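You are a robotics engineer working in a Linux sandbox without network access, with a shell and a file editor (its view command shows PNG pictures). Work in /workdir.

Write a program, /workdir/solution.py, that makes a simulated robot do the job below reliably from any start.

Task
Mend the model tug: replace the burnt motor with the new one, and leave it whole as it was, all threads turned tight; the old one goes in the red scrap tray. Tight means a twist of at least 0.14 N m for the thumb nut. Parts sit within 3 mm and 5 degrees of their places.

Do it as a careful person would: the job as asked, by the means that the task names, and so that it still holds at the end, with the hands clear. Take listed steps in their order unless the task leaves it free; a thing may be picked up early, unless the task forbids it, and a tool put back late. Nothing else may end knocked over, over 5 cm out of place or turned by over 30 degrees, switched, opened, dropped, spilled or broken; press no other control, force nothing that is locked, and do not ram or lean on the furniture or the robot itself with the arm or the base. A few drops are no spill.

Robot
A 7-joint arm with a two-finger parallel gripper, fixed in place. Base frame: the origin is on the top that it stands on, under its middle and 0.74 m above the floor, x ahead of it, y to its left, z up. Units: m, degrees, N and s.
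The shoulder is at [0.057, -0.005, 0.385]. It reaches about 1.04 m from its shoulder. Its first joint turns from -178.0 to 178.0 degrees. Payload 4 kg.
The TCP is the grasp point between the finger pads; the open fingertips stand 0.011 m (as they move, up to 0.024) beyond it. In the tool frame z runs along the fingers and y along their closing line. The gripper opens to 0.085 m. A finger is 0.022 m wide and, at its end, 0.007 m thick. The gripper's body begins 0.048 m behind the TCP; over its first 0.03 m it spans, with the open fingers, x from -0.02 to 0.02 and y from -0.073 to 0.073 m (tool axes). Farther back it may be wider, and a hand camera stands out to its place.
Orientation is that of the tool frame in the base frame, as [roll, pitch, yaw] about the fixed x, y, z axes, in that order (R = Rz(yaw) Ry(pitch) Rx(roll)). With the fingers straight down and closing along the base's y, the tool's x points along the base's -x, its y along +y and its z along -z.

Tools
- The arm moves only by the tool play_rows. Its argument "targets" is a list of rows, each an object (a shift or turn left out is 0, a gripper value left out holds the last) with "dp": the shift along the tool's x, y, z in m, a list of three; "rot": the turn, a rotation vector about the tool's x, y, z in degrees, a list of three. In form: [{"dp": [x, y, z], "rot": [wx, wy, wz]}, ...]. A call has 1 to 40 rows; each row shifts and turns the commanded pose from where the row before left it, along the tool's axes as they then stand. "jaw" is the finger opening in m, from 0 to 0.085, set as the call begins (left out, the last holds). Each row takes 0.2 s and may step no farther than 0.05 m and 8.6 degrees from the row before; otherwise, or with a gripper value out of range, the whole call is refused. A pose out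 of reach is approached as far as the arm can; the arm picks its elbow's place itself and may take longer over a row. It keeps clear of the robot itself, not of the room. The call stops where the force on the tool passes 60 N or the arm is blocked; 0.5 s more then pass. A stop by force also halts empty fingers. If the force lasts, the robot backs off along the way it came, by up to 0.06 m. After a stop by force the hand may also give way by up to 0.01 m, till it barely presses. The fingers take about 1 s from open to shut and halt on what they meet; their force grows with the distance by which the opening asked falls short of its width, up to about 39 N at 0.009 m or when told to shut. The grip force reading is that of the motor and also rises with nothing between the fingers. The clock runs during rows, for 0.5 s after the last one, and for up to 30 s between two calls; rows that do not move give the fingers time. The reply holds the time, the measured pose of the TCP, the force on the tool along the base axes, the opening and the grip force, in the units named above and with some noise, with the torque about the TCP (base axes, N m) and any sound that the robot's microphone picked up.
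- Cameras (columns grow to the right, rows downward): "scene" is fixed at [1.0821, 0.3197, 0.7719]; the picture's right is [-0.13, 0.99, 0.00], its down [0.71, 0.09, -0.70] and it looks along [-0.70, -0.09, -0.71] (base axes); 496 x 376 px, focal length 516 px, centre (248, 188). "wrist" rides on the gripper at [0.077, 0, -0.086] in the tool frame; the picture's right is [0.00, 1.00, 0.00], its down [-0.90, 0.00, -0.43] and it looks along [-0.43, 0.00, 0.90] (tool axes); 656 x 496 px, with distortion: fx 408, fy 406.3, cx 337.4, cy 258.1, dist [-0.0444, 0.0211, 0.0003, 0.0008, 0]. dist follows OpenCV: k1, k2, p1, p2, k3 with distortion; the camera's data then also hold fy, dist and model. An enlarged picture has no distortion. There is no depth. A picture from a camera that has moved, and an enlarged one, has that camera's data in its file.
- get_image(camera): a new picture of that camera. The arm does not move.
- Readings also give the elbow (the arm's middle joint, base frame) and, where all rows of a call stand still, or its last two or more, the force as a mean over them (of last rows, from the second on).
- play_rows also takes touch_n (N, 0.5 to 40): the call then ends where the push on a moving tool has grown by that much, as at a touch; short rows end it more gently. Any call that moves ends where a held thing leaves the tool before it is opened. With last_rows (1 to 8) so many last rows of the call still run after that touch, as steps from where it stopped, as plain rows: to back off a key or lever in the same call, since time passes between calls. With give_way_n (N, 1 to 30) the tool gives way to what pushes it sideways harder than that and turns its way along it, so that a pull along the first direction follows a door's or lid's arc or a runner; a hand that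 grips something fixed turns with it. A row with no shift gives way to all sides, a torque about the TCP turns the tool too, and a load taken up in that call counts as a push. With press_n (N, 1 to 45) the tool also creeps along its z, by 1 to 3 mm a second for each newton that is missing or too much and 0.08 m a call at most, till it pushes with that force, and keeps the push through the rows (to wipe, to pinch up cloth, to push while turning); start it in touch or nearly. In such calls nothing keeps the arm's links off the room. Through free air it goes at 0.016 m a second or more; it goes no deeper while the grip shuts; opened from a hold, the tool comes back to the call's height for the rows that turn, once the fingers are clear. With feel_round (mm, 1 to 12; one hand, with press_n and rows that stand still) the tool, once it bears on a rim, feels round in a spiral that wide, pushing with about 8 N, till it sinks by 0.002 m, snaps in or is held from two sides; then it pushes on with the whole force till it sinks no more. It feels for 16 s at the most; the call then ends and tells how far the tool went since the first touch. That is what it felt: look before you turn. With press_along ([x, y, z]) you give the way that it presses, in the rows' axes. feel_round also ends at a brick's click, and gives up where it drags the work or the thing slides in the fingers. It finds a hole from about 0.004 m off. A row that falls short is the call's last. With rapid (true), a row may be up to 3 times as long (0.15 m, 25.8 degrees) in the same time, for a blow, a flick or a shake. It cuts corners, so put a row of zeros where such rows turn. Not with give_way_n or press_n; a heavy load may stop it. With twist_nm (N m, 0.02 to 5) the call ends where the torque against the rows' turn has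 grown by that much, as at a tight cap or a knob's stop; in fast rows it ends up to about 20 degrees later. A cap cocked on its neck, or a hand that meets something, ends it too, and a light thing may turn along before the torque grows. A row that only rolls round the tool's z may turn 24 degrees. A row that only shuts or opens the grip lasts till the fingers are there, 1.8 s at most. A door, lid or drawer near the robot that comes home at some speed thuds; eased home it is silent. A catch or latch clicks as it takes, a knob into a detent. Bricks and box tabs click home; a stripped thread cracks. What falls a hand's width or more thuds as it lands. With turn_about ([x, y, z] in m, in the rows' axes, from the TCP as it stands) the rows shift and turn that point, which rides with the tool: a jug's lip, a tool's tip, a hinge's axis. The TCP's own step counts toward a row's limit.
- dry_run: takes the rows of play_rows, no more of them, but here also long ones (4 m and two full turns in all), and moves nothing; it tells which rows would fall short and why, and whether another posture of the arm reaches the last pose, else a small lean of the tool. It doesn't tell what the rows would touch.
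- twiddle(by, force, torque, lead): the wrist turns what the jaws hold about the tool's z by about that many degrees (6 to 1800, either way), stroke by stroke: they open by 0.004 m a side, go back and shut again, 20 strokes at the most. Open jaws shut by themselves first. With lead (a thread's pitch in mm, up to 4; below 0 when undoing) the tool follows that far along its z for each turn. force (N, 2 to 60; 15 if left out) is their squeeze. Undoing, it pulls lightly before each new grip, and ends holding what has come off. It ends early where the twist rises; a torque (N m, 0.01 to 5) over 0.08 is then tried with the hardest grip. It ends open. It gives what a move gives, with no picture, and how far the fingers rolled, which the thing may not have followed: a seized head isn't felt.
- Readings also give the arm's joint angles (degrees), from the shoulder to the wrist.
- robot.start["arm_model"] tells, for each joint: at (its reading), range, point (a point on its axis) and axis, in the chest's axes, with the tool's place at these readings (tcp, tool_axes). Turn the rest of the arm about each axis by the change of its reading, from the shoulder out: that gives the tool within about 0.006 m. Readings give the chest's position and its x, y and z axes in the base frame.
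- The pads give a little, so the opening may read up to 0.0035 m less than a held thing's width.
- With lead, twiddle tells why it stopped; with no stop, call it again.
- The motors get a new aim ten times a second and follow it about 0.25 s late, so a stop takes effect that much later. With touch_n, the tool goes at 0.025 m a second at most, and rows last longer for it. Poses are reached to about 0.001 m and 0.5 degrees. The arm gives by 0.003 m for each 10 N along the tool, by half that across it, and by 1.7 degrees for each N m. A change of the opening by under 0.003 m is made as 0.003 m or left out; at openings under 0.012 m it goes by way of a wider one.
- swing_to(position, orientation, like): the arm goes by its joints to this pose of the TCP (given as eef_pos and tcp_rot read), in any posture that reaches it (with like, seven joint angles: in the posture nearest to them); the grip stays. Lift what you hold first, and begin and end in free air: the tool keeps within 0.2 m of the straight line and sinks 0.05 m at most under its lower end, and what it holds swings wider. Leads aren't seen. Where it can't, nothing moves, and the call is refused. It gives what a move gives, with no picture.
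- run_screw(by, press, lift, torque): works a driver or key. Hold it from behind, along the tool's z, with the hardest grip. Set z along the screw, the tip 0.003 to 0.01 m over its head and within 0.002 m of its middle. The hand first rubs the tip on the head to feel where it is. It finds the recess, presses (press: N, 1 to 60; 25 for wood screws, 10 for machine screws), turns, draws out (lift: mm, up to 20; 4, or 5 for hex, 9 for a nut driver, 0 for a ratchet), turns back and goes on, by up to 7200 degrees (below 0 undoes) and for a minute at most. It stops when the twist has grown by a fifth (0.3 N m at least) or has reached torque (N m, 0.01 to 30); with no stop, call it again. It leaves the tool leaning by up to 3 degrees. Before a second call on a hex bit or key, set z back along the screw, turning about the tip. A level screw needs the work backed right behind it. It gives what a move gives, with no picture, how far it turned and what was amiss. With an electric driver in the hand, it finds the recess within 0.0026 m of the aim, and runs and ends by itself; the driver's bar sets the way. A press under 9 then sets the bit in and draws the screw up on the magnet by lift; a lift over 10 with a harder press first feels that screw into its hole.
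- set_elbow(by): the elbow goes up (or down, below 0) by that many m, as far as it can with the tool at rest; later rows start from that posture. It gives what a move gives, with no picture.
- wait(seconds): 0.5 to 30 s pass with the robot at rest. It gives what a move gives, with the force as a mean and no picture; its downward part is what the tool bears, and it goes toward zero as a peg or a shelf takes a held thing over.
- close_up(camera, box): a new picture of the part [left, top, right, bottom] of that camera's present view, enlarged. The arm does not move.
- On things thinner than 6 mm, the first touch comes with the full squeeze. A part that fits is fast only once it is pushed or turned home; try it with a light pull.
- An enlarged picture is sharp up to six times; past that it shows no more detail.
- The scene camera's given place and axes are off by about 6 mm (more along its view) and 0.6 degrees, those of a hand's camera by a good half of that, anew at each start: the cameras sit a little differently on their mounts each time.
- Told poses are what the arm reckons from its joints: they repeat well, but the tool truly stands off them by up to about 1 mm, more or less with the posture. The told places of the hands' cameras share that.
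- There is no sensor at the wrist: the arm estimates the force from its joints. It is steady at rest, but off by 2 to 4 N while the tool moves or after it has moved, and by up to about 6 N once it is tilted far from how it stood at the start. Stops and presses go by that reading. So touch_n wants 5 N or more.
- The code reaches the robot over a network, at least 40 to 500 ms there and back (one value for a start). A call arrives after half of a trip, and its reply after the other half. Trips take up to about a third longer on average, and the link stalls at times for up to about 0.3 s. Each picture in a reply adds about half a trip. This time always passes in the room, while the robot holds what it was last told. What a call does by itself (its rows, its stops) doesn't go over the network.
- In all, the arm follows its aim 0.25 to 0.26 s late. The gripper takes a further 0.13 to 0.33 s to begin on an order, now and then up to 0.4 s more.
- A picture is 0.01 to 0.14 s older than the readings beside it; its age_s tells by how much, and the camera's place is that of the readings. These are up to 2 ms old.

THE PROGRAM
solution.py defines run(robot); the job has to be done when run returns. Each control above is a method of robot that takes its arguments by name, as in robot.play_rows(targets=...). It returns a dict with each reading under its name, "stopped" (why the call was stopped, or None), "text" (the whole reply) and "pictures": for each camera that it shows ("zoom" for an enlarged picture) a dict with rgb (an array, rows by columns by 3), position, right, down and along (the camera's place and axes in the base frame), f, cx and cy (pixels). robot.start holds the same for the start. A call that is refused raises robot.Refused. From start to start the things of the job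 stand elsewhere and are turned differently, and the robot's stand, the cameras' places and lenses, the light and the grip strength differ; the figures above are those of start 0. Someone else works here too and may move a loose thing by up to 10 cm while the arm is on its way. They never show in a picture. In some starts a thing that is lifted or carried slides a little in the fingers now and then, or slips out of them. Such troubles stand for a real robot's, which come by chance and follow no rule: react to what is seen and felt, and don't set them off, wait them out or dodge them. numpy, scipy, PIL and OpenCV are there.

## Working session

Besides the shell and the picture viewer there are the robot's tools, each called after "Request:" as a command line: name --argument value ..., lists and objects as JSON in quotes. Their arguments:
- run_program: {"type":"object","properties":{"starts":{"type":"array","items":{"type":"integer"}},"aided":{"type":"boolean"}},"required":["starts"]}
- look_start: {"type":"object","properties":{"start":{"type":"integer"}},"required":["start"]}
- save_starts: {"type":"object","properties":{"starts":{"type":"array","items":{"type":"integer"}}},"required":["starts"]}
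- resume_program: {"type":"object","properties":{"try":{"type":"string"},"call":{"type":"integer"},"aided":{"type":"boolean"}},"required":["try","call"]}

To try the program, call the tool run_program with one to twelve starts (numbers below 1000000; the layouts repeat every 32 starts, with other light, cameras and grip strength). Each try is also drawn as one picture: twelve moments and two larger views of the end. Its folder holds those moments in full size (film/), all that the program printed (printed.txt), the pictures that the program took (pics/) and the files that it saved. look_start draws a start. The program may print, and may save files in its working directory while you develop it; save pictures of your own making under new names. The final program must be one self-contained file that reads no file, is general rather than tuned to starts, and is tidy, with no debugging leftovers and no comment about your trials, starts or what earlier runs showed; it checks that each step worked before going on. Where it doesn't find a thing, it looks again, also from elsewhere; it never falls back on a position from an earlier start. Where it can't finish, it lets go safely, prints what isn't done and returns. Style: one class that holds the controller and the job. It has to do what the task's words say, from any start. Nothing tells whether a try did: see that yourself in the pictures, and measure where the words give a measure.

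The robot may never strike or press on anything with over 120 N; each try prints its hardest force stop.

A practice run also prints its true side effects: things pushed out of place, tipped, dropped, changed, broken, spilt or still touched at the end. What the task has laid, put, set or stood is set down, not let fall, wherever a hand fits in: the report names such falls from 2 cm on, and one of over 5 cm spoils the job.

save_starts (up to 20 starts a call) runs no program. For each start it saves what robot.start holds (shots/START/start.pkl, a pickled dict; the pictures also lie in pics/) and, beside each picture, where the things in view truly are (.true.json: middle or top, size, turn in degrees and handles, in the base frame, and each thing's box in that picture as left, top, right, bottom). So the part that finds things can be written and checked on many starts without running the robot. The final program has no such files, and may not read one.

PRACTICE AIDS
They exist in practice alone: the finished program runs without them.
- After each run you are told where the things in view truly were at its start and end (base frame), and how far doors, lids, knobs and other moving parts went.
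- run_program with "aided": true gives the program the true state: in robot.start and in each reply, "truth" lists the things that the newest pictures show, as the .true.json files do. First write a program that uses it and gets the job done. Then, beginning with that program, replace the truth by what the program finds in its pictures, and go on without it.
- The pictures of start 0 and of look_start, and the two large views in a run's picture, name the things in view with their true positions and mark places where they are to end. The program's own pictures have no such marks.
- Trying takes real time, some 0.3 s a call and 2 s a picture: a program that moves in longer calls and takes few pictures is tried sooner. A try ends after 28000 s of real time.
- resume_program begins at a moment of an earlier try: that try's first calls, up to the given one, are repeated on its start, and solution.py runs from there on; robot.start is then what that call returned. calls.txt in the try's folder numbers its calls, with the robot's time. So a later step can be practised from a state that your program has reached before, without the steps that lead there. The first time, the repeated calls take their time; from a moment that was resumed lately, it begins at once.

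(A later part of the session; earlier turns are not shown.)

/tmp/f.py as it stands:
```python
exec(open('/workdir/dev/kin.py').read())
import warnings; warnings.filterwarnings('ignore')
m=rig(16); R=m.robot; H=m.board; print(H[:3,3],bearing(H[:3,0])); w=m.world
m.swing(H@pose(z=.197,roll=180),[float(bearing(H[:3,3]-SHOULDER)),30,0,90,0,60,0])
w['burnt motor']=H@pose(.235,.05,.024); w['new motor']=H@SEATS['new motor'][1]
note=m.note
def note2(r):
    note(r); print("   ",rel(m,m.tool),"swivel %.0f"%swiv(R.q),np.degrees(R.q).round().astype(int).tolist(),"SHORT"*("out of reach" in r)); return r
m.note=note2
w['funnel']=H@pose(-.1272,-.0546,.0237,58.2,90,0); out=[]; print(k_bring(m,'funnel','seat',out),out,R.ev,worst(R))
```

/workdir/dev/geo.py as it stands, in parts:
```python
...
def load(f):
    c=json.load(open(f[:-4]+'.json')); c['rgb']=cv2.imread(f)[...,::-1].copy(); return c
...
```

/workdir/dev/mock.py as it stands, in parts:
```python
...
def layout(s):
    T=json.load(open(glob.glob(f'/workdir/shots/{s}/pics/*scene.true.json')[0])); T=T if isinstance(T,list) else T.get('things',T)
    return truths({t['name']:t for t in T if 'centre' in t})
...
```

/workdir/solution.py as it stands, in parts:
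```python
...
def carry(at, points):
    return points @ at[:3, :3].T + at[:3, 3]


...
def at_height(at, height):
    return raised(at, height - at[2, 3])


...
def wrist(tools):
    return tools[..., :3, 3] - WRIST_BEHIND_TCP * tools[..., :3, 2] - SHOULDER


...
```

Request:
run_program --starts '[1048,1049,1050,1051,1052,1053,1054,1055,1056,1057,1058,1059]' --aided false

```text
start 1048: the program ran to its end; ended at 1191 s after 659 calls; force stops 0; side effects: none; picture: runs/069_start1048/film.png
truly, at the start (base frame, m): new motor middle [0.198, 0.354, 0.02], turned -177.0 degrees; tug deckhouse middle [0.093, 0.51, 0.102], turned 90.0 degrees; tug wheelhouse middle [0.093, 0.544, 0.143], turned 90.0 degrees; yellow funnel middle [0.093, 0.48, 0.143], turned 90.0 degrees; tug tray top [0.043, 0.745, 0.014], turned 90.0 degrees; tug hull middle [0.093, 0.51, 0.062], turned 90.0 degrees; tug repair board middle [0.123, 0.51, 0.005], turned 90.0 degrees
truly, at the end (base frame, m): tug deckhouse middle [0.094, 0.51, 0.102], turned 90.0 degrees; tug wheelhouse middle [0.094, 0.544, 0.143], turned 90.0 degrees; yellow funnel middle [0.095, 0.48, 0.143], turned 90.0 degrees; burnt motor middle [0.043, 0.742, 0.024], turned 90.0 degrees; tug tray top [0.043, 0.745, 0.014], turned 90.0 degrees; tug hull middle [0.095, 0.51, 0.062], turned 90.0 degrees; tug repair board middle [0.123, 0.51, 0.005], turned 90.0 degrees; red scrap tray middle [0.043, 0.745, 0.021], turned 90.0 degrees; leaflet middle [-0.206, 0.626, 0.133], turned 91.0 degrees
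Trying again: the clamp slipped out of the fingers.
The tug is mended.

start 1049: the program ran to its end; ended at 992 s after 567 calls; force stops 0; side effects: none; picture: runs/069_start1049/film.png
truly, at the start (base frame, m): new motor middle [0.323, 0.263, 0.02], turned 148.0 degrees; tug deckhouse middle [0.462, 0.26, 0.102], turned 45.0 degrees; tug wheelhouse middle [0.486, 0.284, 0.143], turned 45.0 degrees; yellow funnel middle [0.44, 0.238, 0.143], turned 45.0 degrees; tug tray top [0.592, 0.461, 0.014], turned 45.0 degrees
truly, at the end (base frame, m): tug deckhouse middle [0.461, 0.26, 0.102], turned 45.0 degrees; tug wheelhouse middle [0.486, 0.284, 0.143], turned 45.0 degrees; yellow funnel middle [0.44, 0.239, 0.143], turned 45.0 degrees; burnt motor middle [0.591, 0.459, 0.024], turned 45.0 degrees; tug tray top [0.592, 0.461, 0.014], turned 45.0 degrees; tug hull middle [0.461, 0.26, 0.062], turned 45.0 degrees; tug repair board middle [0.483, 0.238, 0.005], turned 45.0 degrees; leaflet middle [0.233, 0.425, 0.133], turned 51.0 degrees; red scrap tray middle [0.592, 0.461, 0.021], turned 45.0 degrees
The tug is mended.

start 1050: the program ran to its end; ended at 1101 s after 571 calls; force stops 0; side effects: none; picture: runs/069_start1050/film.png
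truly, at the start (base frame, m): new motor middle [0.273, -0.113, 0.02], turned -61.0 degrees; tug deckhouse middle [0.51, -0.043, 0.102], turned 0.0 degrees; tug wheelhouse middle [0.544, -0.043, 0.143], turned 0.0 degrees; yellow funnel middle [0.48, -0.043, 0.143], turned 0.0 degrees; tug tray top [0.745, 0.007, 0.014], turned 0.0 degrees; tug hull middle [0.51, -0.043, 0.062], turned 0.0 degrees; tug repair board middle [0.51, -0.073, 0.005], turned 0.0 degrees; red scrap tray middle [0.745, 0.007, 0.021], turned 0.0 degrees
truly, at the end (base frame, m): tug deckhouse middle [0.511, -0.044, 0.102], turned 0.0 degrees; tug wheelhouse middle [0.545, -0.044, 0.143], turned 0.0 degrees; yellow funnel middle [0.481, -0.044, 0.143], turned 0.0 degrees; burnt motor middle [0.741, 0.007, 0.024], turned 0.0 degrees; tug tray top [0.746, 0.007, 0.014], turned 0.0 degrees; tug hull middle [0.511, -0.044, 0.062], turned 0.0 degrees; tug repair board middle [0.511, -0.073, 0.005], turned 0.0 degrees; leaflet middle [0.604, 0.222, 0.133], turned 2.0 degrees; red scrap tray middle [0.746, 0.007, 0.021], turned 0.0 degrees
The tug is mended.

start 1051: the program ran to its end; ended at 1058 s after 586 calls; force stops 0; side effects: none; picture: runs/069_start1051/film.png
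truly, at the start (base frame, m): new motor middle [0.047, 0.501, 0.02], turned -65.0 degrees; tug deckhouse middle [0.143, 0.51, 0.102], turned 90.0 degrees; tug wheelhouse middle [0.143, 0.544, 0.143], turned 90.0 degrees; yellow funnel middle [0.143, 0.48, 0.143], turned 90.0 degrees; tug tray top [0.093, 0.745, 0.014], turned 90.0 degrees; tug hull middle [0.143, 0.51, 0.062], turned 90.0 degrees; tug repair board middle [0.173, 0.51, 0.005], turned 90.0 degrees; leaflet middle [-0.154, 0.486, 0.133], turned 98.0 degrees
truly, at the end (base frame, m): tug deckhouse middle [0.144, 0.51, 0.102], turned 90.0 degrees; tug wheelhouse middle [0.144, 0.544, 0.143], turned 90.0 degrees; yellow funnel middle [0.144, 0.48, 0.143], turned 90.0 degrees; burnt motor middle [0.093, 0.739, 0.024], turned 90.0 degrees; tug tray top [0.093, 0.745, 0.014], turned 90.0 degrees; tug hull middle [0.144, 0.51, 0.062], turned 90.0 degrees; tug repair board middle [0.173, 0.51, 0.005], turned 90.0 degrees; leaflet middle [-0.154, 0.486, 0.133], turned 98.0 degrees; red scrap tray middle [0.093, 0.745, 0.021], turned 90.0 degrees
The tug is mended.

start 1052: the program ran to its end; ended at 1072 s after 586 calls; force stops 0; side effects: none; picture: runs/069_start1052/film.png
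truly, at the start (base frame, m): new motor middle [0.211, 0.307, 0.02], turned -44.0 degrees; tug deckhouse middle [0.143, 0.51, 0.102], turned 90.0 degrees; tug wheelhouse middle [0.143, 0.544, 0.143], turned 90.0 degrees; yellow funnel middle [0.143, 0.48, 0.143], turned 90.0 degrees; tug tray top [0.093, 0.745, 0.014], turned 90.0 degrees; leaflet middle [-0.153, 0.544, 0.133], turned 87.0 degrees; tug hull middle [0.143, 0.51, 0.062], turned 90.0 degrees; tug repair board middle [0.173, 0.51, 0.005], turned 90.0 degrees
truly, at the end (base frame, m): tug deckhouse middle [0.144, 0.51, 0.102], turned 90.0 degrees; tug wheelhouse middle [0.144, 0.544, 0.143], turned 90.0 degrees; yellow funnel middle [0.144, 0.48, 0.143], turned 90.0 degrees; burnt motor middle [0.093, 0.74, 0.024], turned 90.0 degrees; tug tray top [0.093, 0.745, 0.014], turned 90.0 degrees; tug hull middle [0.144, 0.51, 0.062], turned 90.0 degrees; tug repair board middle [0.173, 0.51, 0.005], turned 90.0 degrees; leaflet middle [-0.153, 0.544, 0.133], turned 87.0 degrees; red scrap tray middle [0.093, 0.745, 0.021], turned 90.0 degrees
Trying again: the clamp slipped out of the fingers.
The tug is mended.

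start 1053: the program ran to its end; ended at 966 s after 629 calls; force stops 0; side effects: none; picture: runs/069_start1053/film.png
truly, at the start (base frame, m): new motor middle [0.054, 0.474, 0.02], turned -99.0 degrees; tug deckhouse middle [0.143, 0.51, 0.102], turned 90.0 degrees; tug wheelhouse middle [0.143, 0.544, 0.143], turned 90.0 degrees; yellow funnel middle [0.143, 0.48, 0.143], turned 90.0 degrees; tug hull middle [0.143, 0.51, 0.062], turned 90.0 degrees; tug repair board middle [0.173, 0.51, 0.005], turned 90.0 degrees
truly, at the end (base frame, m): tug deckhouse middle [0.142, 0.51, 0.102], turned 90.0 degrees; tug wheelhouse middle [0.142, 0.544, 0.143], turned 90.0 degrees; yellow funnel middle [0.142, 0.479, 0.143], turned 90.0 degrees; tug hull middle [0.143, 0.509, 0.062], turned 90.0 degrees; tug repair board middle [0.173, 0.51, 0.005], turned 90.0 degrees; red scrap tray middle [0.093, 0.745, 0.021], turned 90.0 degrees; leaflet middle [-0.169, 0.593, 0.133], turned 91.0 degrees
The tug is mended.

start 1054: the program ran to its end; ended at 927 s after 552 calls; force stops 0; side effects: none; picture: runs/069_start1054/film.png
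truly, at the start (base frame, m): new motor middle [0.361, 0.082, 0.02], turned -34.0 degrees; tug deckhouse middle [0.462, 0.26, 0.102], turned 45.0 degrees; tug wheelhouse middle [0.486, 0.284, 0.143], turned 45.0 degrees; yellow funnel middle [0.44, 0.238, 0.143], turned 45.0 degrees; tug tray top [0.592, 0.461, 0.014], turned 45.0 degrees; leaflet middle [0.25, 0.482, 0.133], turned 48.0 degrees
truly, at the end (base frame, m): tug deckhouse middle [0.462, 0.26, 0.102], turned 45.0 degrees; tug wheelhouse middle [0.486, 0.284, 0.143], turned 45.0 degrees; yellow funnel middle [0.441, 0.239, 0.143], turned 45.0 degrees; burnt motor middle [0.59, 0.458, 0.024], turned 45.0 degrees; tug tray top [0.593, 0.461, 0.014], turned 45.0 degrees; tug hull middle [0.462, 0.26, 0.062], turned 45.0 degrees; tug repair board middle [0.483, 0.239, 0.005], turned 45.0 degrees; red scrap tray middle [0.593, 0.461, 0.021], turned 45.0 degrees; leaflet middle [0.25, 0.482, 0.133], turned 48.0 degrees
The tug is mended.

start 1055: the program ran to its end; ended at 903 s after 584 calls; force stops 0; side effects: none; picture: runs/069_start1055/film.png
truly, at the start (base frame, m): new motor middle [0.439, 0.093, 0.02], turned 84.0 degrees; tug deckhouse middle [0.462, 0.26, 0.102], turned 45.0 degrees; tug wheelhouse middle [0.486, 0.284, 0.143], turned 45.0 degrees; yellow funnel middle [0.44, 0.238, 0.143], turned 45.0 degrees; tug tray top [0.592, 0.461, 0.014], turned 45.0 degrees; leaflet middle [0.295, 0.559, 0.133], turned 63.0 degrees; tug hull middle [0.462, 0.26, 0.062], turned 45.0 degrees; tug repair board middle [0.483, 0.238, 0.005], turned 45.0 degrees
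truly, at the end (base frame, m): tug deckhouse middle [0.463, 0.26, 0.102], turned 45.0 degrees; tug wheelhouse middle [0.487, 0.284, 0.143], turned 45.0 degrees; yellow funnel middle [0.442, 0.239, 0.143], turned 45.0 degrees; burnt motor middle [0.59, 0.459, 0.024], turned 45.0 degrees; tug tray top [0.593, 0.462, 0.014], turned 45.0 degrees; tug hull middle [0.462, 0.26, 0.062], turned 45.0 degrees; tug repair board middle [0.483, 0.239, 0.005], turned 45.0 degrees; red scrap tray middle [0.593, 0.462, 0.021], turned 45.0 degrees; leaflet middle [0.295, 0.559, 0.133], turned 63.0 degrees
The tug is mended.

start 1056: the program ran to its end; ended at 950 s after 563 calls; force stops 0; side effects: none; picture: runs/069_start1056/film.png
truly, at the start (base frame, m): new motor middle [0.313, 0.251, 0.02], turned -167.0 degrees; tug deckhouse middle [0.462, 0.26, 0.102], turned 45.0 degrees; tug wheelhouse middle [0.486, 0.284, 0.143], turned 45.0 degrees; yellow funnel middle [0.44, 0.238, 0.143], turned 45.0 degrees; tug tray top [0.592, 0.461, 0.014], turned 45.0 degrees; tug hull middle [0.462, 0.26, 0.062], turned 45.0 degrees; tug repair board middle [0.483, 0.238, 0.005], turned 45.0 degrees; leaflet middle [0.271, 0.49, 0.133], turned 39.0 degrees; red scrap tray middle [0.592, 0.461, 0.021], turned 45.0 degrees
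truly, at the end (base frame, m): tug deckhouse middle [0.462, 0.259, 0.102], turned 45.0 degrees; tug wheelhouse middle [0.486, 0.283, 0.143], turned 45.0 degrees; yellow funnel middle [0.44, 0.238, 0.143], turned 45.0 degrees; burnt motor middle [0.588, 0.456, 0.024], turned 45.0 degrees; tug tray top [0.592, 0.461, 0.014], turned 45.0 degrees; tug hull middle [0.461, 0.259, 0.062], turned 45.0 degrees; tug repair board middle [0.483, 0.238, 0.005], turned 45.0 degrees; leaflet middle [0.271, 0.49, 0.133], turned 39.0 degrees; red scrap tray middle [0.592, 0.461, 0.021], turned 45.0 degrees
The tug is mended.

start 1057: the program ran to its end; ended at 882 s after 563 calls; force stops 0; side effects: none; picture: runs/069_start1057/film.png
truly, at the start (base frame, m): new motor middle [0.319, -0.109, 0.02], turned -37.0 degrees; tug deckhouse middle [0.51, -0.143, 0.102], turned 0.0 degrees; tug wheelhouse middle [0.544, -0.143, 0.143], turned 0.0 degrees; yellow funnel middle [0.48, -0.143, 0.143], turned 0.0 degrees; tug tray top [0.745, -0.093, 0.014], turned 0.0 degrees; leaflet middle [0.545, 0.121, 0.133], turned 0.0 degrees; tug hull middle [0.51, -0.143, 0.062], turned 0.0 degrees; tug repair board middle [0.51, -0.173, 0.005], turned 0.0 degrees; red scrap tray middle [0.745, -0.093, 0.021], turned 0.0 degrees
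truly, at the end (base frame, m): tug deckhouse middle [0.509, -0.145, 0.102], turned 0.0 degrees; tug wheelhouse middle [0.543, -0.145, 0.143], turned 0.0 degrees; yellow funnel middle [0.479, -0.145, 0.143], turned 0.0 degrees; burnt motor middle [0.742, -0.093, 0.024], turned 0.0 degrees; tug tray top [0.745, -0.093, 0.014], turned 0.0 degrees; tug hull middle [0.51, -0.144, 0.062], turned 0.0 degrees; tug repair board middle [0.51, -0.173, 0.005], turned 0.0 degrees; leaflet middle [0.545, 0.121, 0.133], turned 0.0 degrees; red scrap tray middle [0.745, -0.093, 0.021], turned 0.0 degrees
The tug is mended.

start 1058: the program ran to its end; ended at 1030 s after 580 calls; force stops 0; side effects: none; picture: runs/069_start1058/film.png
truly, at the start (base frame, m): new motor middle [0.155, -0.288, 0.02], turned 82.0 degrees; tug deckhouse middle [0.057, -0.51, 0.102], turned -90.0 degrees; tug wheelhouse middle [0.057, -0.544, 0.143], turned -90.0 degrees; yellow funnel middle [0.057, -0.48, 0.143], turned -90.0 degrees; tug tray top [0.107, -0.745, 0.014], turned -90.0 degrees; tug hull middle [0.057, -0.51, 0.062], turned -90.0 degrees; leaflet middle [0.329, -0.553, 0.133], turned -92.0 degrees; tug repair board middle [0.027, -0.51, 0.005], turned -90.0 degrees; red scrap tray middle [0.107, -0.745, 0.021], turned -90.0 degrees
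truly, at the end (base frame, m): tug deckhouse middle [0.055, -0.511, 0.102], turned -90.0 degrees; tug wheelhouse middle [0.056, -0.545, 0.143], turned -90.0 degrees; yellow funnel middle [0.055, -0.481, 0.143], turned -90.0 degrees; burnt motor middle [0.107, -0.74, 0.024], turned -90.0 degrees; tug tray top [0.107, -0.745, 0.014], turned -90.0 degrees; tug hull middle [0.055, -0.51, 0.062], turned -90.0 degrees; tug repair board middle [0.027, -0.51, 0.005], turned -90.0 degrees; leaflet middle [0.329, -0.553, 0.133], turned -92.0 degrees; red scrap tray middle [0.107, -0.745, 0.021], turned -90.0 degrees
The tug is mended.

start 1059: the program ran to its end; ended at 995 s after 567 calls; force stops 0; side effects: none; picture: runs/069_start1059/film.png
truly, at the start (base frame, m): new motor middle [0.164, 0.242, 0.02], turned -78.0 degrees; tug deckhouse middle [0.093, 0.51, 0.102], turned 90.0 degrees; tug wheelhouse middle [0.093, 0.544, 0.143], turned 90.0 degrees; yellow funnel middle [0.093, 0.48, 0.143], turned 90.0 degrees; tug tray top [0.043, 0.745, 0.014], turned 90.0 degrees; tug hull middle [0.093, 0.51, 0.062], turned 90.0 degrees; tug repair board middle [0.123, 0.51, 0.005], turned 90.0 degrees; leaflet middle [-0.211, 0.519, 0.133], turned 87.0 degrees; red scrap tray middle [0.043, 0.745, 0.021], turned 90.0 degrees
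truly, at the end (base frame, m): tug deckhouse middle [0.095, 0.51, 0.102], turned 90.0 degrees; tug wheelhouse middle [0.094, 0.544, 0.143], turned 90.0 degrees; yellow funnel middle [0.095, 0.48, 0.143], turned 90.0 degrees; burnt motor middle [0.043, 0.74, 0.024], turned 90.0 degrees; tug tray top [0.043, 0.745, 0.014], turned 90.0 degrees; tug hull middle [0.095, 0.51, 0.062], turned 90.0 degrees; tug repair board middle [0.123, 0.51, 0.005], turned 90.0 degrees; red scrap tray middle [0.043, 0.745, 0.021], turned 90.0 degrees; leaflet middle [-0.211, 0.519, 0.133], turned 87.0 degrees
The tug is mended.
```

```bash
cd /workdir && for f in inside ends studs; do echo "== $f"; cat tools/$f.py; done; ls runs/069_start1053 runs/069_start1053/film; tail -5 runs/069_start1053/calls.txt
```

```text
== inside
import sys; RUN=sys.argv[1]; sys.argv=sys.argv[:1]
exec(open('/workdir/dev/mock.py').read())
# inside.py run : per start, the bed just before the clamp goes back and the last clear look at clamp and nuts
tiles=[]
for d in sorted(glob.glob(f'/workdir/runs/{RUN}_*')):
    s=int(d.split('start')[1]); H=at_height(layout(s%32)['deckhouse'],0); seq=[]
    for f in sorted(glob.glob(d+'/pics/*wrist.json'),key=lambda f:int(f.split('/')[-1].split('_')[0])):
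        c=json.load(open(f)); M=np.array([c['right'],c['down'],c['along']])
        def pr(p):
            q=(carry(H,np.array(p,float))-c['position'])@M.T; return q[...,:2]/q[...,2:]*c['f']+(c['cx'],c['cy']),q[...,2]
        u,z=pr([0,0,.1]); ends=pr([[.055,.015,.11],[-.055,-.015,.11]])[0]
        if not(0.08<z<0.25 and (ends>0).all() and (ends<(656,496)).all()): continue
        im=cv2.imread(f[:-4]+'png'); px=pr([[x,y,.103] for x in (-.02,0,.02) for y in(-.01,0,.01)])[0].astype(int)
        b,g,r=im[px[:,1],px[:,0]].T.astype(float); blue=(b>1.5*r+8).mean()
        side=pr([[x,y,.075] for x in(-.045,.045) for y in(-.015,0,.015)])[0].astype(int).clip(0,(655,495))
        seq.append(SimpleNamespace(f=f,im=im,u=u,z=z,blue=blue,off=np.linalg.norm((carry(inverse(H),np.array(c['position']))[:2]-(0.077,0)))))
    k=max(i for i,q in enumerate(seq) if q.blue>0.75); last=seq[k]
    while k and not(seq[k].blue==0 and seq[k].off<0.03): k-=1
    for q in (seq[k],last):
        h=int(0.062*408/q.z); c=cv2.resize(cv2.getRectSubPix(q.im,(2*h,2*h),tuple(map(float,q.u))),(320,320),interpolation=cv2.INTER_CUBIC)
        cv2.putText(c,'%d #%s'%(s,q.f.split('/')[-1].split('_')[0]),(3,16),0,0.55,(255,0,255),2); tiles.append(c)
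while len(tiles)%6: tiles.append(np.zeros_like(tiles[0]))
cv2.imwrite('/workdir/view/a.png',np.vstack([np.hstack(tiles[i:i+6]) for i in range(0,len(tiles),6)]))
== ends
import sys,glob,cv2,numpy as np
# ends.py run : final scene view of every start of a run
o=[]
for d in sorted(glob.glob(f'/workdir/runs/{sys.argv[1]}_*')):
    im=cv2.imread(d+'/film.png'); c=np.hstack([im[400:600,668:932],im[400:600,988:1252]])
    c=cv2.resize(c,None,fx=1.2,fy=1.2,interpolation=cv2.INTER_CUBIC); cv2.putText(c,d.split('start')[1],(3,16),0,0.6,(255,0,255),2); o.append(c)
while len(o)%3: o.append(np.zeros_like(o[0]))
cv2.imwrite('/workdir/view/a.png',np.vstack([np.hstack(o[i:i+3]) for i in range(0,len(o),3)]))
== studs
import sys; D=sys.argv[1]; a,b=map(int,sys.argv[2:4]); X=float(sys.argv[4]); sys.argv=sys.argv[:1]
exec(open('/workdir/dev/mock.py').read())
# studs.py dir first last side(+1 fore, -1 aft, 0 both)
s=int(D.split('start')[1]); H=at_height(layout(s%32)['deckhouse'],0); tiles=[]
for f in sorted(glob.glob(D+'/pics/*wrist.json'),key=lambda f:int(f.split('/')[-1].split('_')[0])):
    n=int(f.split('/')[-1].split('_')[0])
    if not a<=n<=b: continue
    c=json.load(open(f)); M=np.array([c['right'],c['down'],c['along']])
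    q=(carry(H,np.array([.04*X,.013*X,.11]))-c['position'])@M.T; u=q[:2]/q[2]*c['f']+(c['cx'],c['cy'])
    im=cv2.imread(f[:-4]+'png'); h=int((0.03 if X else 0.07)*408/q[2])
    t=cv2.resize(cv2.getRectSubPix(im,(2*h,2*h),tuple(map(float,u))),(320,320),interpolation=cv2.INTER_CUBIC)
    cv2.putText(t,'#%d'%n,(3,16),0,0.55,(255,0,255),2); tiles.append(t)
while len(tiles)%5: tiles.append(np.zeros_like(tiles[0]))
cv2.imwrite('/workdir/view/a.png',np.vstack([np.hstack(tiles[i:i+5]) for i in range(0,len(tiles),5)]))
runs/069_start1053:
calls.txt
film
film.png
pics
printed.txt
solution.py

runs/069_start1053/film:
00_0s.png
01_25s.png
02_78s.png
03_113s.png
04_166s.png
05_217s.png
06_306s.png
07_391s.png
08_485s.png
09_601s.png
10_829s.png
11_966s.png
625 961.7 s play_rows
626 963.1 s play_rows
627 964.3 s play_rows
628 964.3 s get_image
629 966.0 s play_rows
```

View /workdir/runs/069_start1053/film.png

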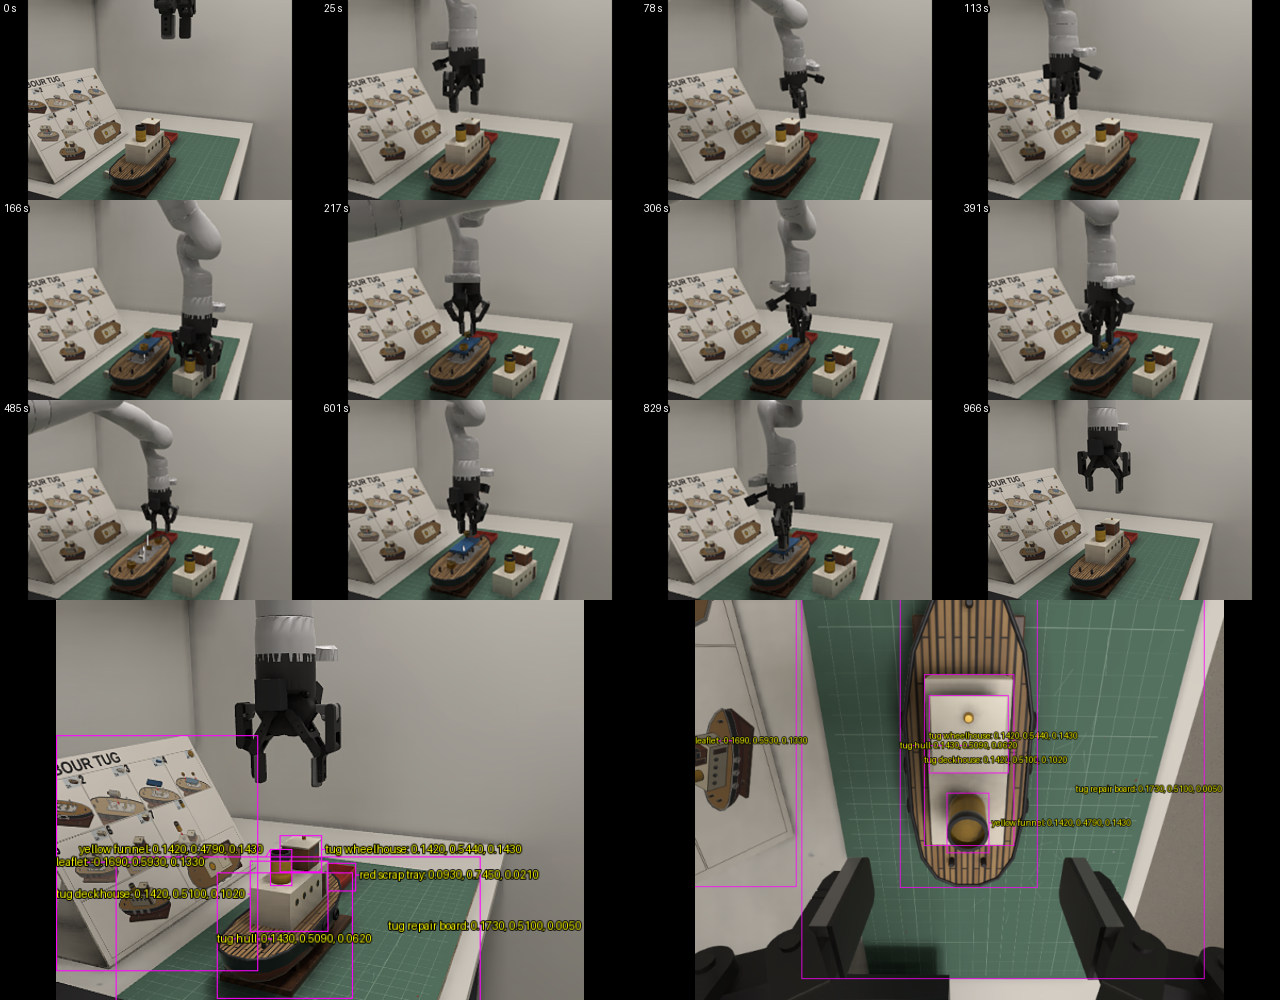

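```bash
cd /workdir && cat > tools/tray.py <<'EOF'
import sys; RUN=sys.argv[1]; sys.argv=sys.argv[:1]
exec(open('/workdir/dev/mock.py').read())
# tray.py run : per start, the last wrist picture in which the tray is in full view
tiles=[]
for d in sorted(glob.glob(f'/workdir/runs/{RUN}_*')):
    s=int(d.split('start')[1]); H=at_height(layout(s%32)['deckhouse'],0); got=None
    for f in sorted(glob.glob(d+'/pics/*wrist.json'),key=lambda f:int(f.split('/')[-1].split('_')[0])):
        c=json.load(open(f)); M=np.array([c['right'],c['down'],c['along']])
        def pr(p):
            q=(carry(H,np.array(p,float))-c['position'])@M.T; return q[...,:2]/q[...,2:]*c['f']+(c['cx'],c['cy']),q[...,2]
        u,z=pr([.235,.05,.02]); ends=pr([[.235+x,.05+y,.02] for x in(-.03,.03) for y in(-.02,.02)])[0]
        if not(0.05<z<0.45 and (ends>0).all() and (ends<(656,496)).all()): continue
        got=(f,u,z)
    f,u,z=got; im=cv2.imread(f[:-4]+'png'); h=int(0.085*408/z)
    t=cv2.resize(cv2.getRectSubPix(im,(2*h,2*h),tuple(map(float,u))),(300,300),interpolation=cv2.INTER_CUBIC)
    cv2.putText(t,'%d #%s'%(s,f.split('/')[-1].split('_')[0]),(3,16),0,0.55,(255,0,255),2); tiles.append(t)
while len(tiles)%6: tiles.append(np.zeros_like(tiles[0]))
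cv2.imwrite('/workdir/view/tray.png',np.vstack([np.hstack(tiles[i:i+6]) for i in range(0,len(tiles),6)]))
EOF
python tools/tray.py 069; python tools/ends.py 069; cp view/a.png view/ends.png; python tools/inside.py 069; cp view/a.png view/inside.png; cmp runs/069_start1053/solution.py solution.py && echo same; cat runs/069_*/printed.txt | sort | uniq -c
```

```text
same
     12 The tug is mended.
      2 Trying again: the clamp slipped out of the fingers.
```

View /workdir/view/tray.png

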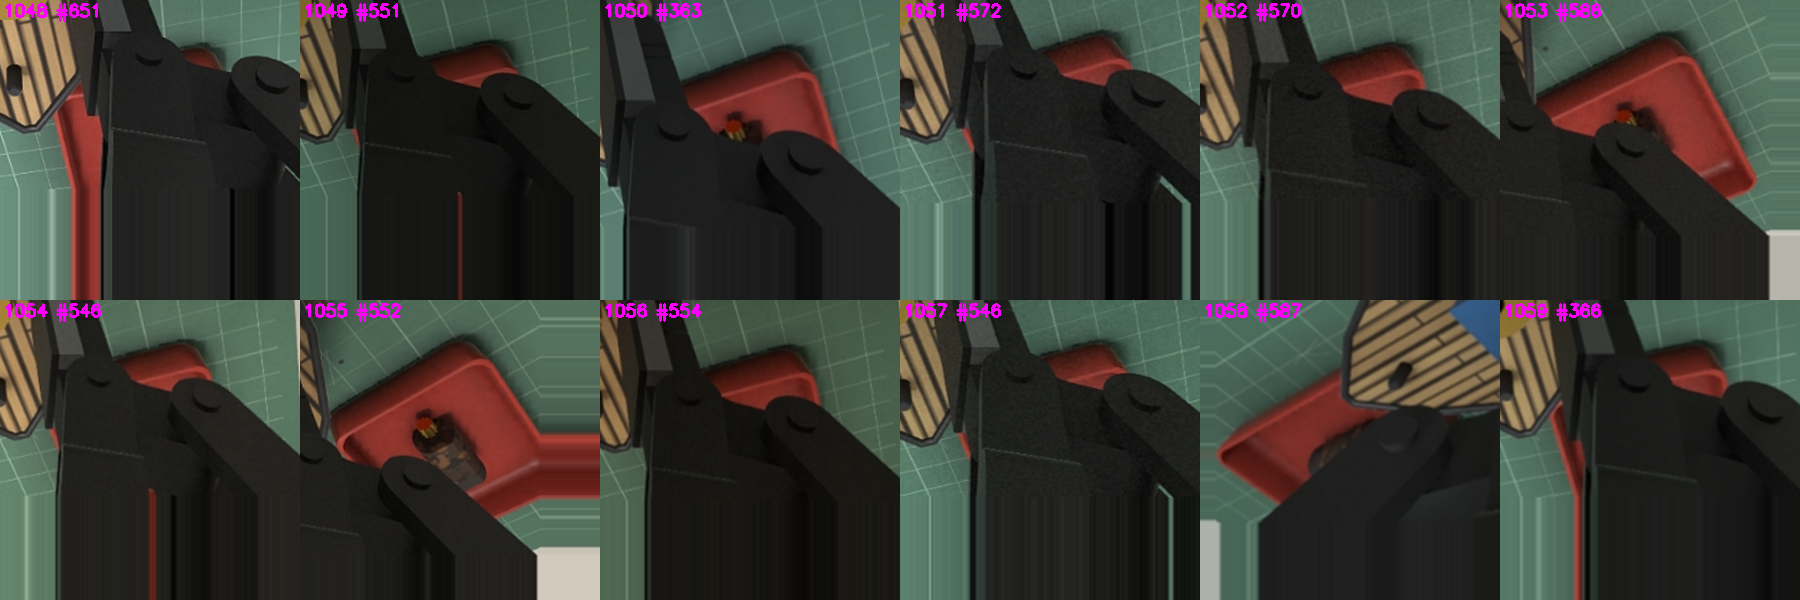

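View /workdir/view/inside.png

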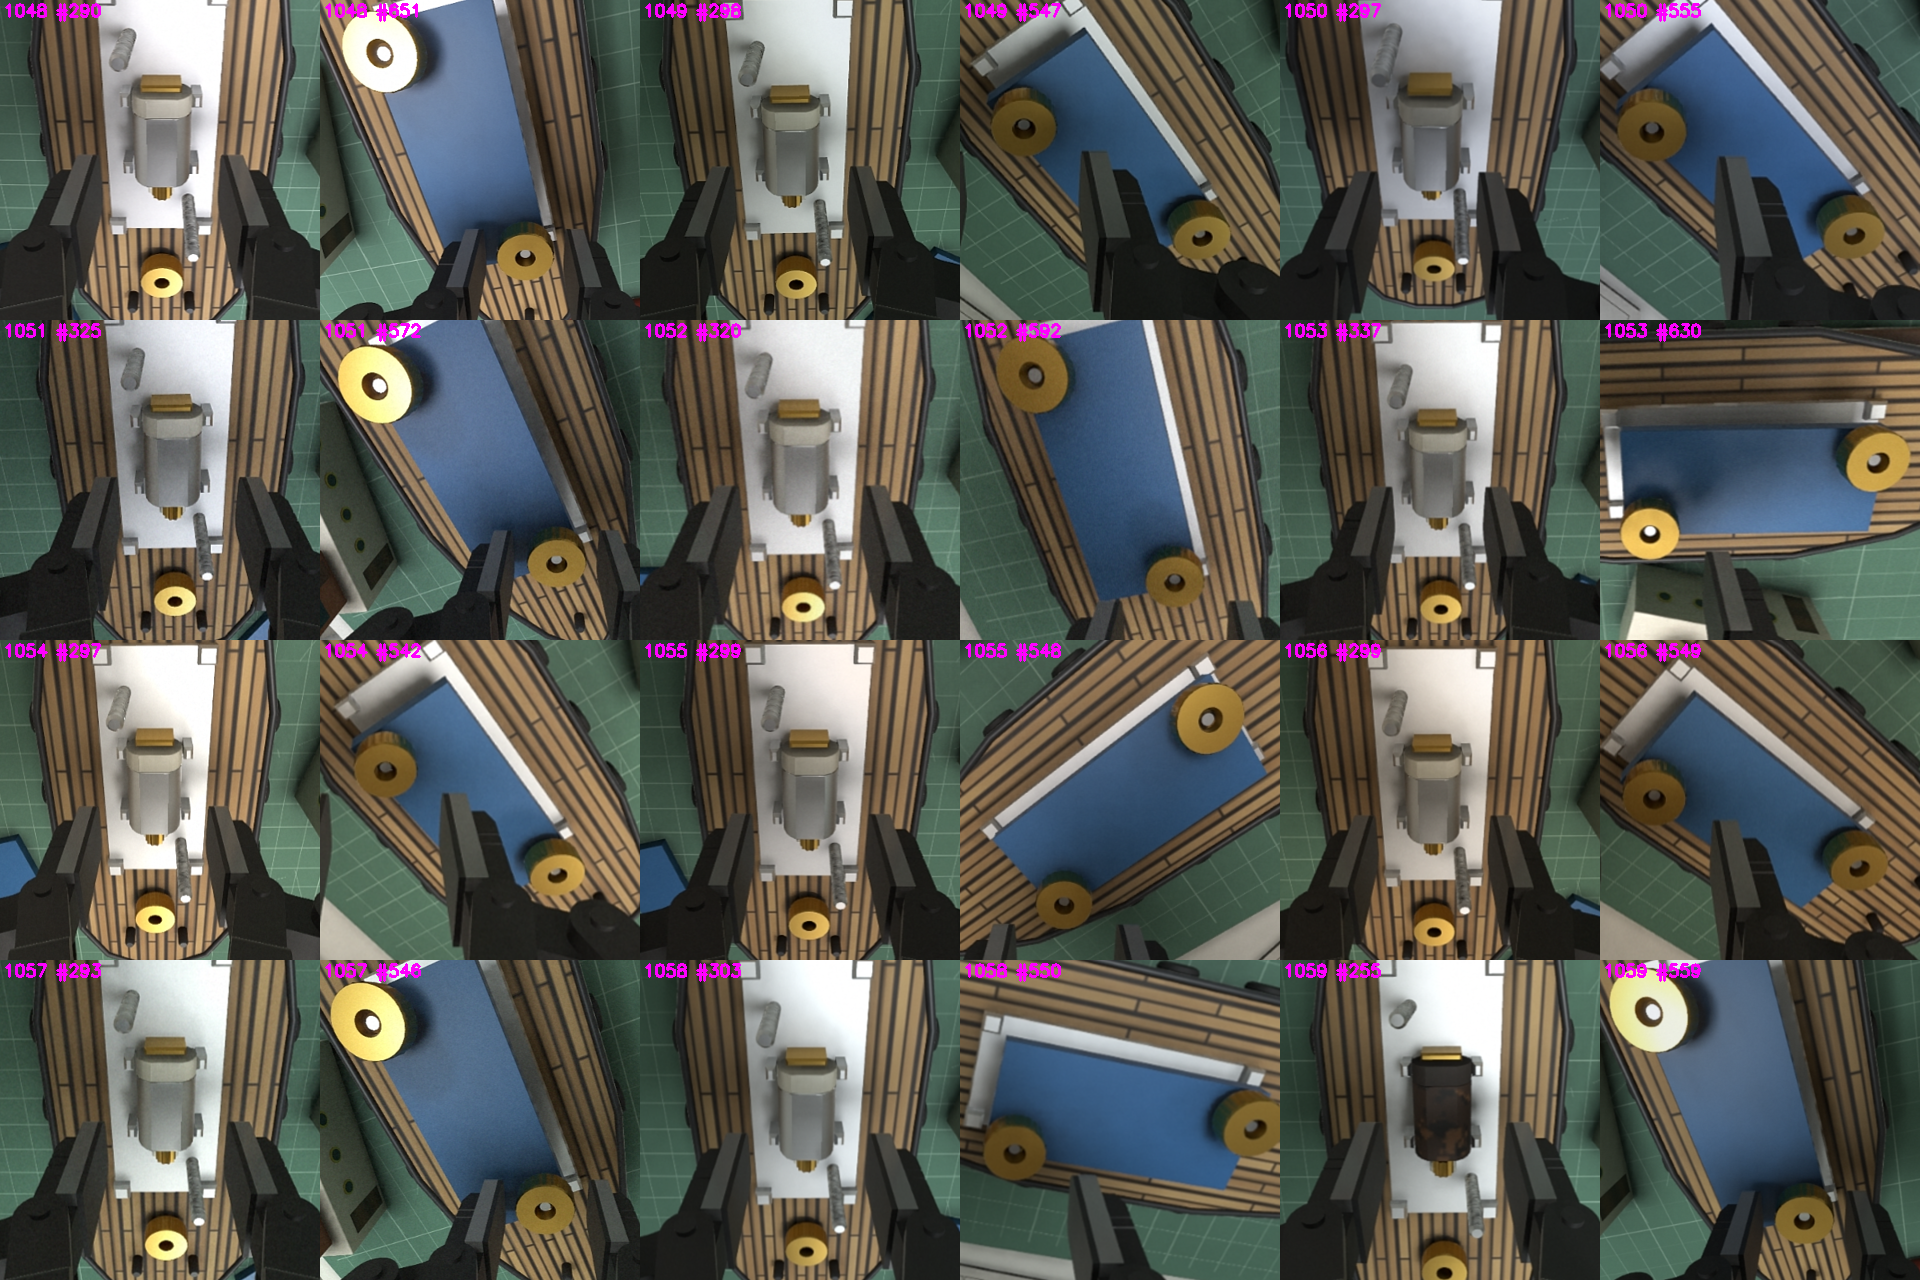

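View /workdir/view/ends.png

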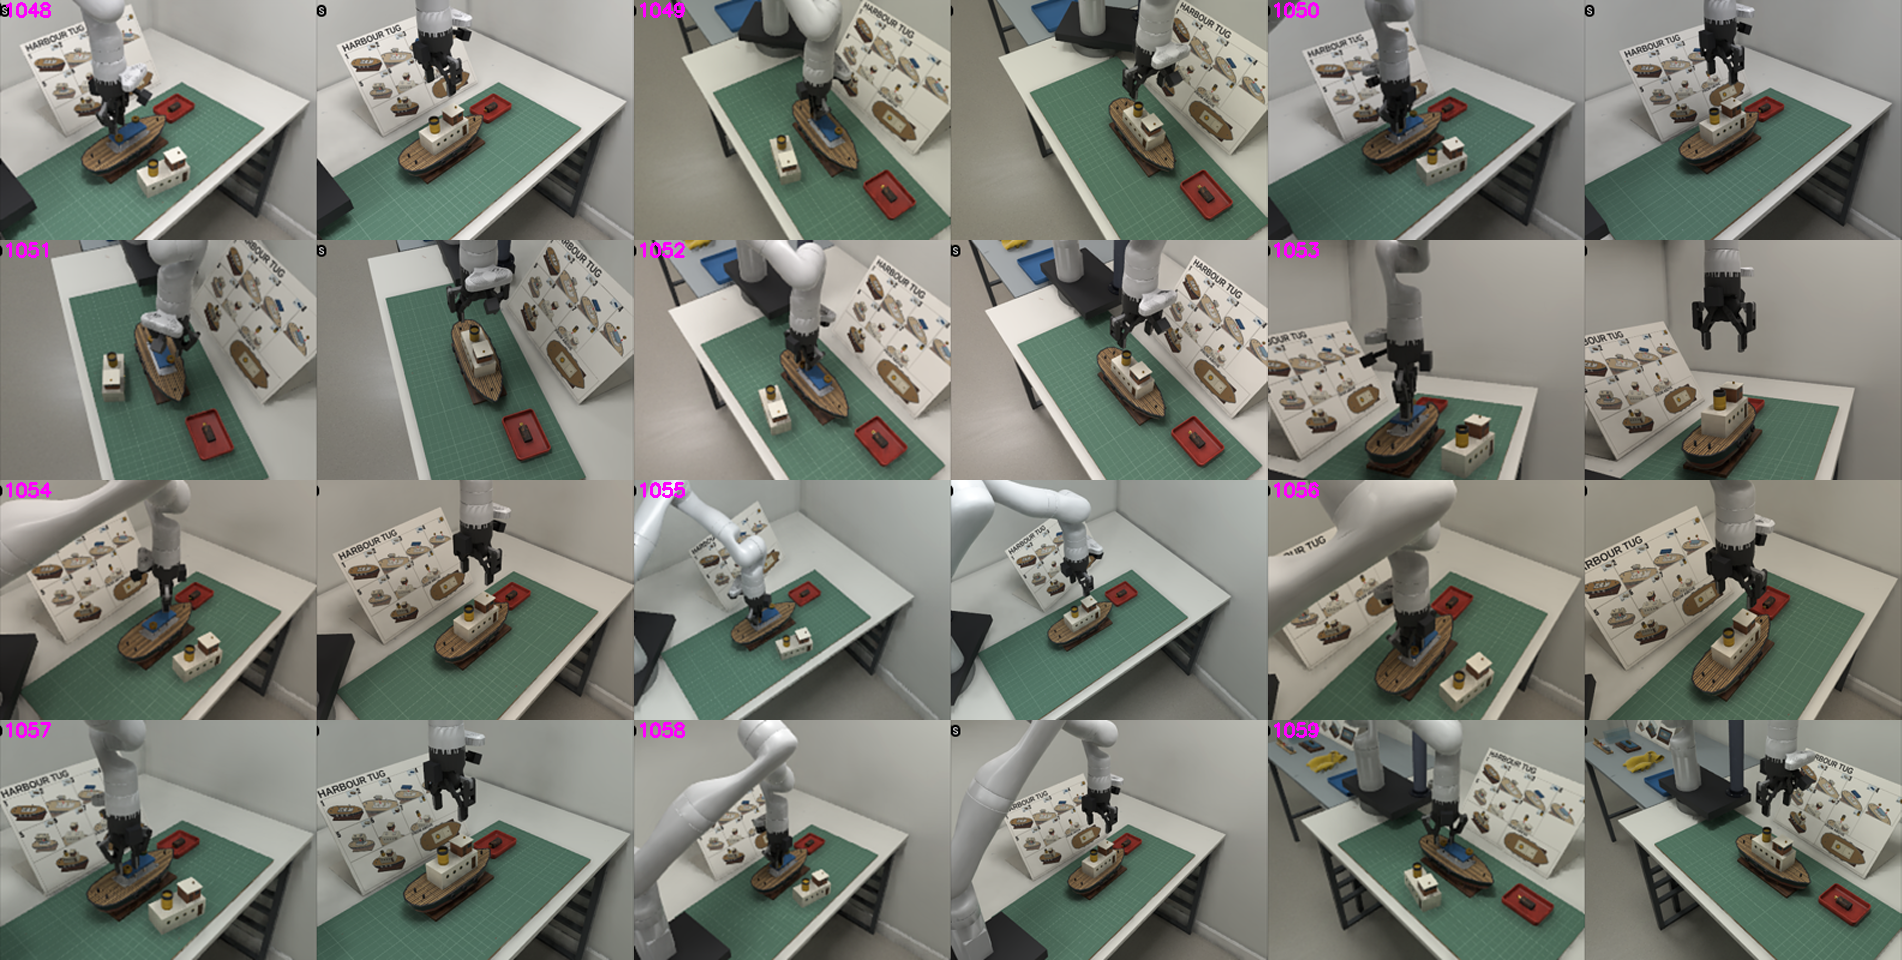

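```bash
cd /workdir && ls runs/069_start1059/pics/*wrist.png | sed 's/.*\///' | sort -n | tr '\n' ' '; python tools/studs.py runs/069_start1059 255 375 0
```

```text
000_wrist.png 005_wrist.png 009_wrist.png 012_wrist.png 014_wrist.png 019_wrist.png 024_wrist.png 031_wrist.png 037_wrist.png 042_wrist.png 049_wrist.png 054_wrist.png 064_wrist.png 070_wrist.png 076_wrist.png 079_wrist.png 084_wrist.png 095_wrist.png 103_wrist.png 112_wrist.png 118_wrist.png 126_wrist.png 134_wrist.png 147_wrist.png 153_wrist.png 156_wrist.png 160_wrist.png 170_wrist.png 178_wrist.png 186_wrist.png 194_wrist.png 202_wrist.png 209_wrist.png 221_wrist.png 227_wrist.png 231_wrist.png 239_wrist.png 245_wrist.png 250_wrist.png 255_wrist.png 264_wrist.png 269_wrist.png 274_wrist.png 280_wrist.png 287_wrist.png 292_wrist.png 297_wrist.png 304_wrist.png 309_wrist.png 318_wrist.png 323_wrist.png 328_wrist.png 335_wrist.png 339_wrist.png 345_wrist.png 350_wrist.png 353_wrist.png 360_wrist.png 362_wrist.png 366_wrist.png 376_wrist.png 385_wrist.png 395_wrist.png 404_wrist.png 412_wrist.png 421_wrist.png 434_wrist.png 443_wrist.png 447_wrist.png 452_wrist.png 458_wrist.png 461_wrist.png 465_wrist.png 473_wrist.png 481_wrist.png 491_wrist.png 500_wrist.png 510_wrist.png 518_wrist.png 528_wrist.png 533_wrist.png 555_wrist.png 559_wrist.png 579_wrist.png 583_wrist.png 596_wrist.png 603_wrist.png 607_wrist.png 613_wrist.png 617_wrist.png Traceback (most recent call last):
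  File "/workdir/tools/studs.py", line 11, in <module>
    t=cv2.resize(cv2.getRectSubPix(im,(2*h,2*h),tuple(map(float,u))),(320,320),interpolation=cv2.INTER_CUBIC)
                 ~~~~~~~~~~~~~~~~~^^^^^^^^^^^^^^^^^^^^^^^^^^^^^^^^^^
cv2.error: OpenCV(4.12.0) /io/opencv/modules/core/src/matrix.cpp:246: error: (-215:Assertion failed) s >= 0 in function 'setSize'
```

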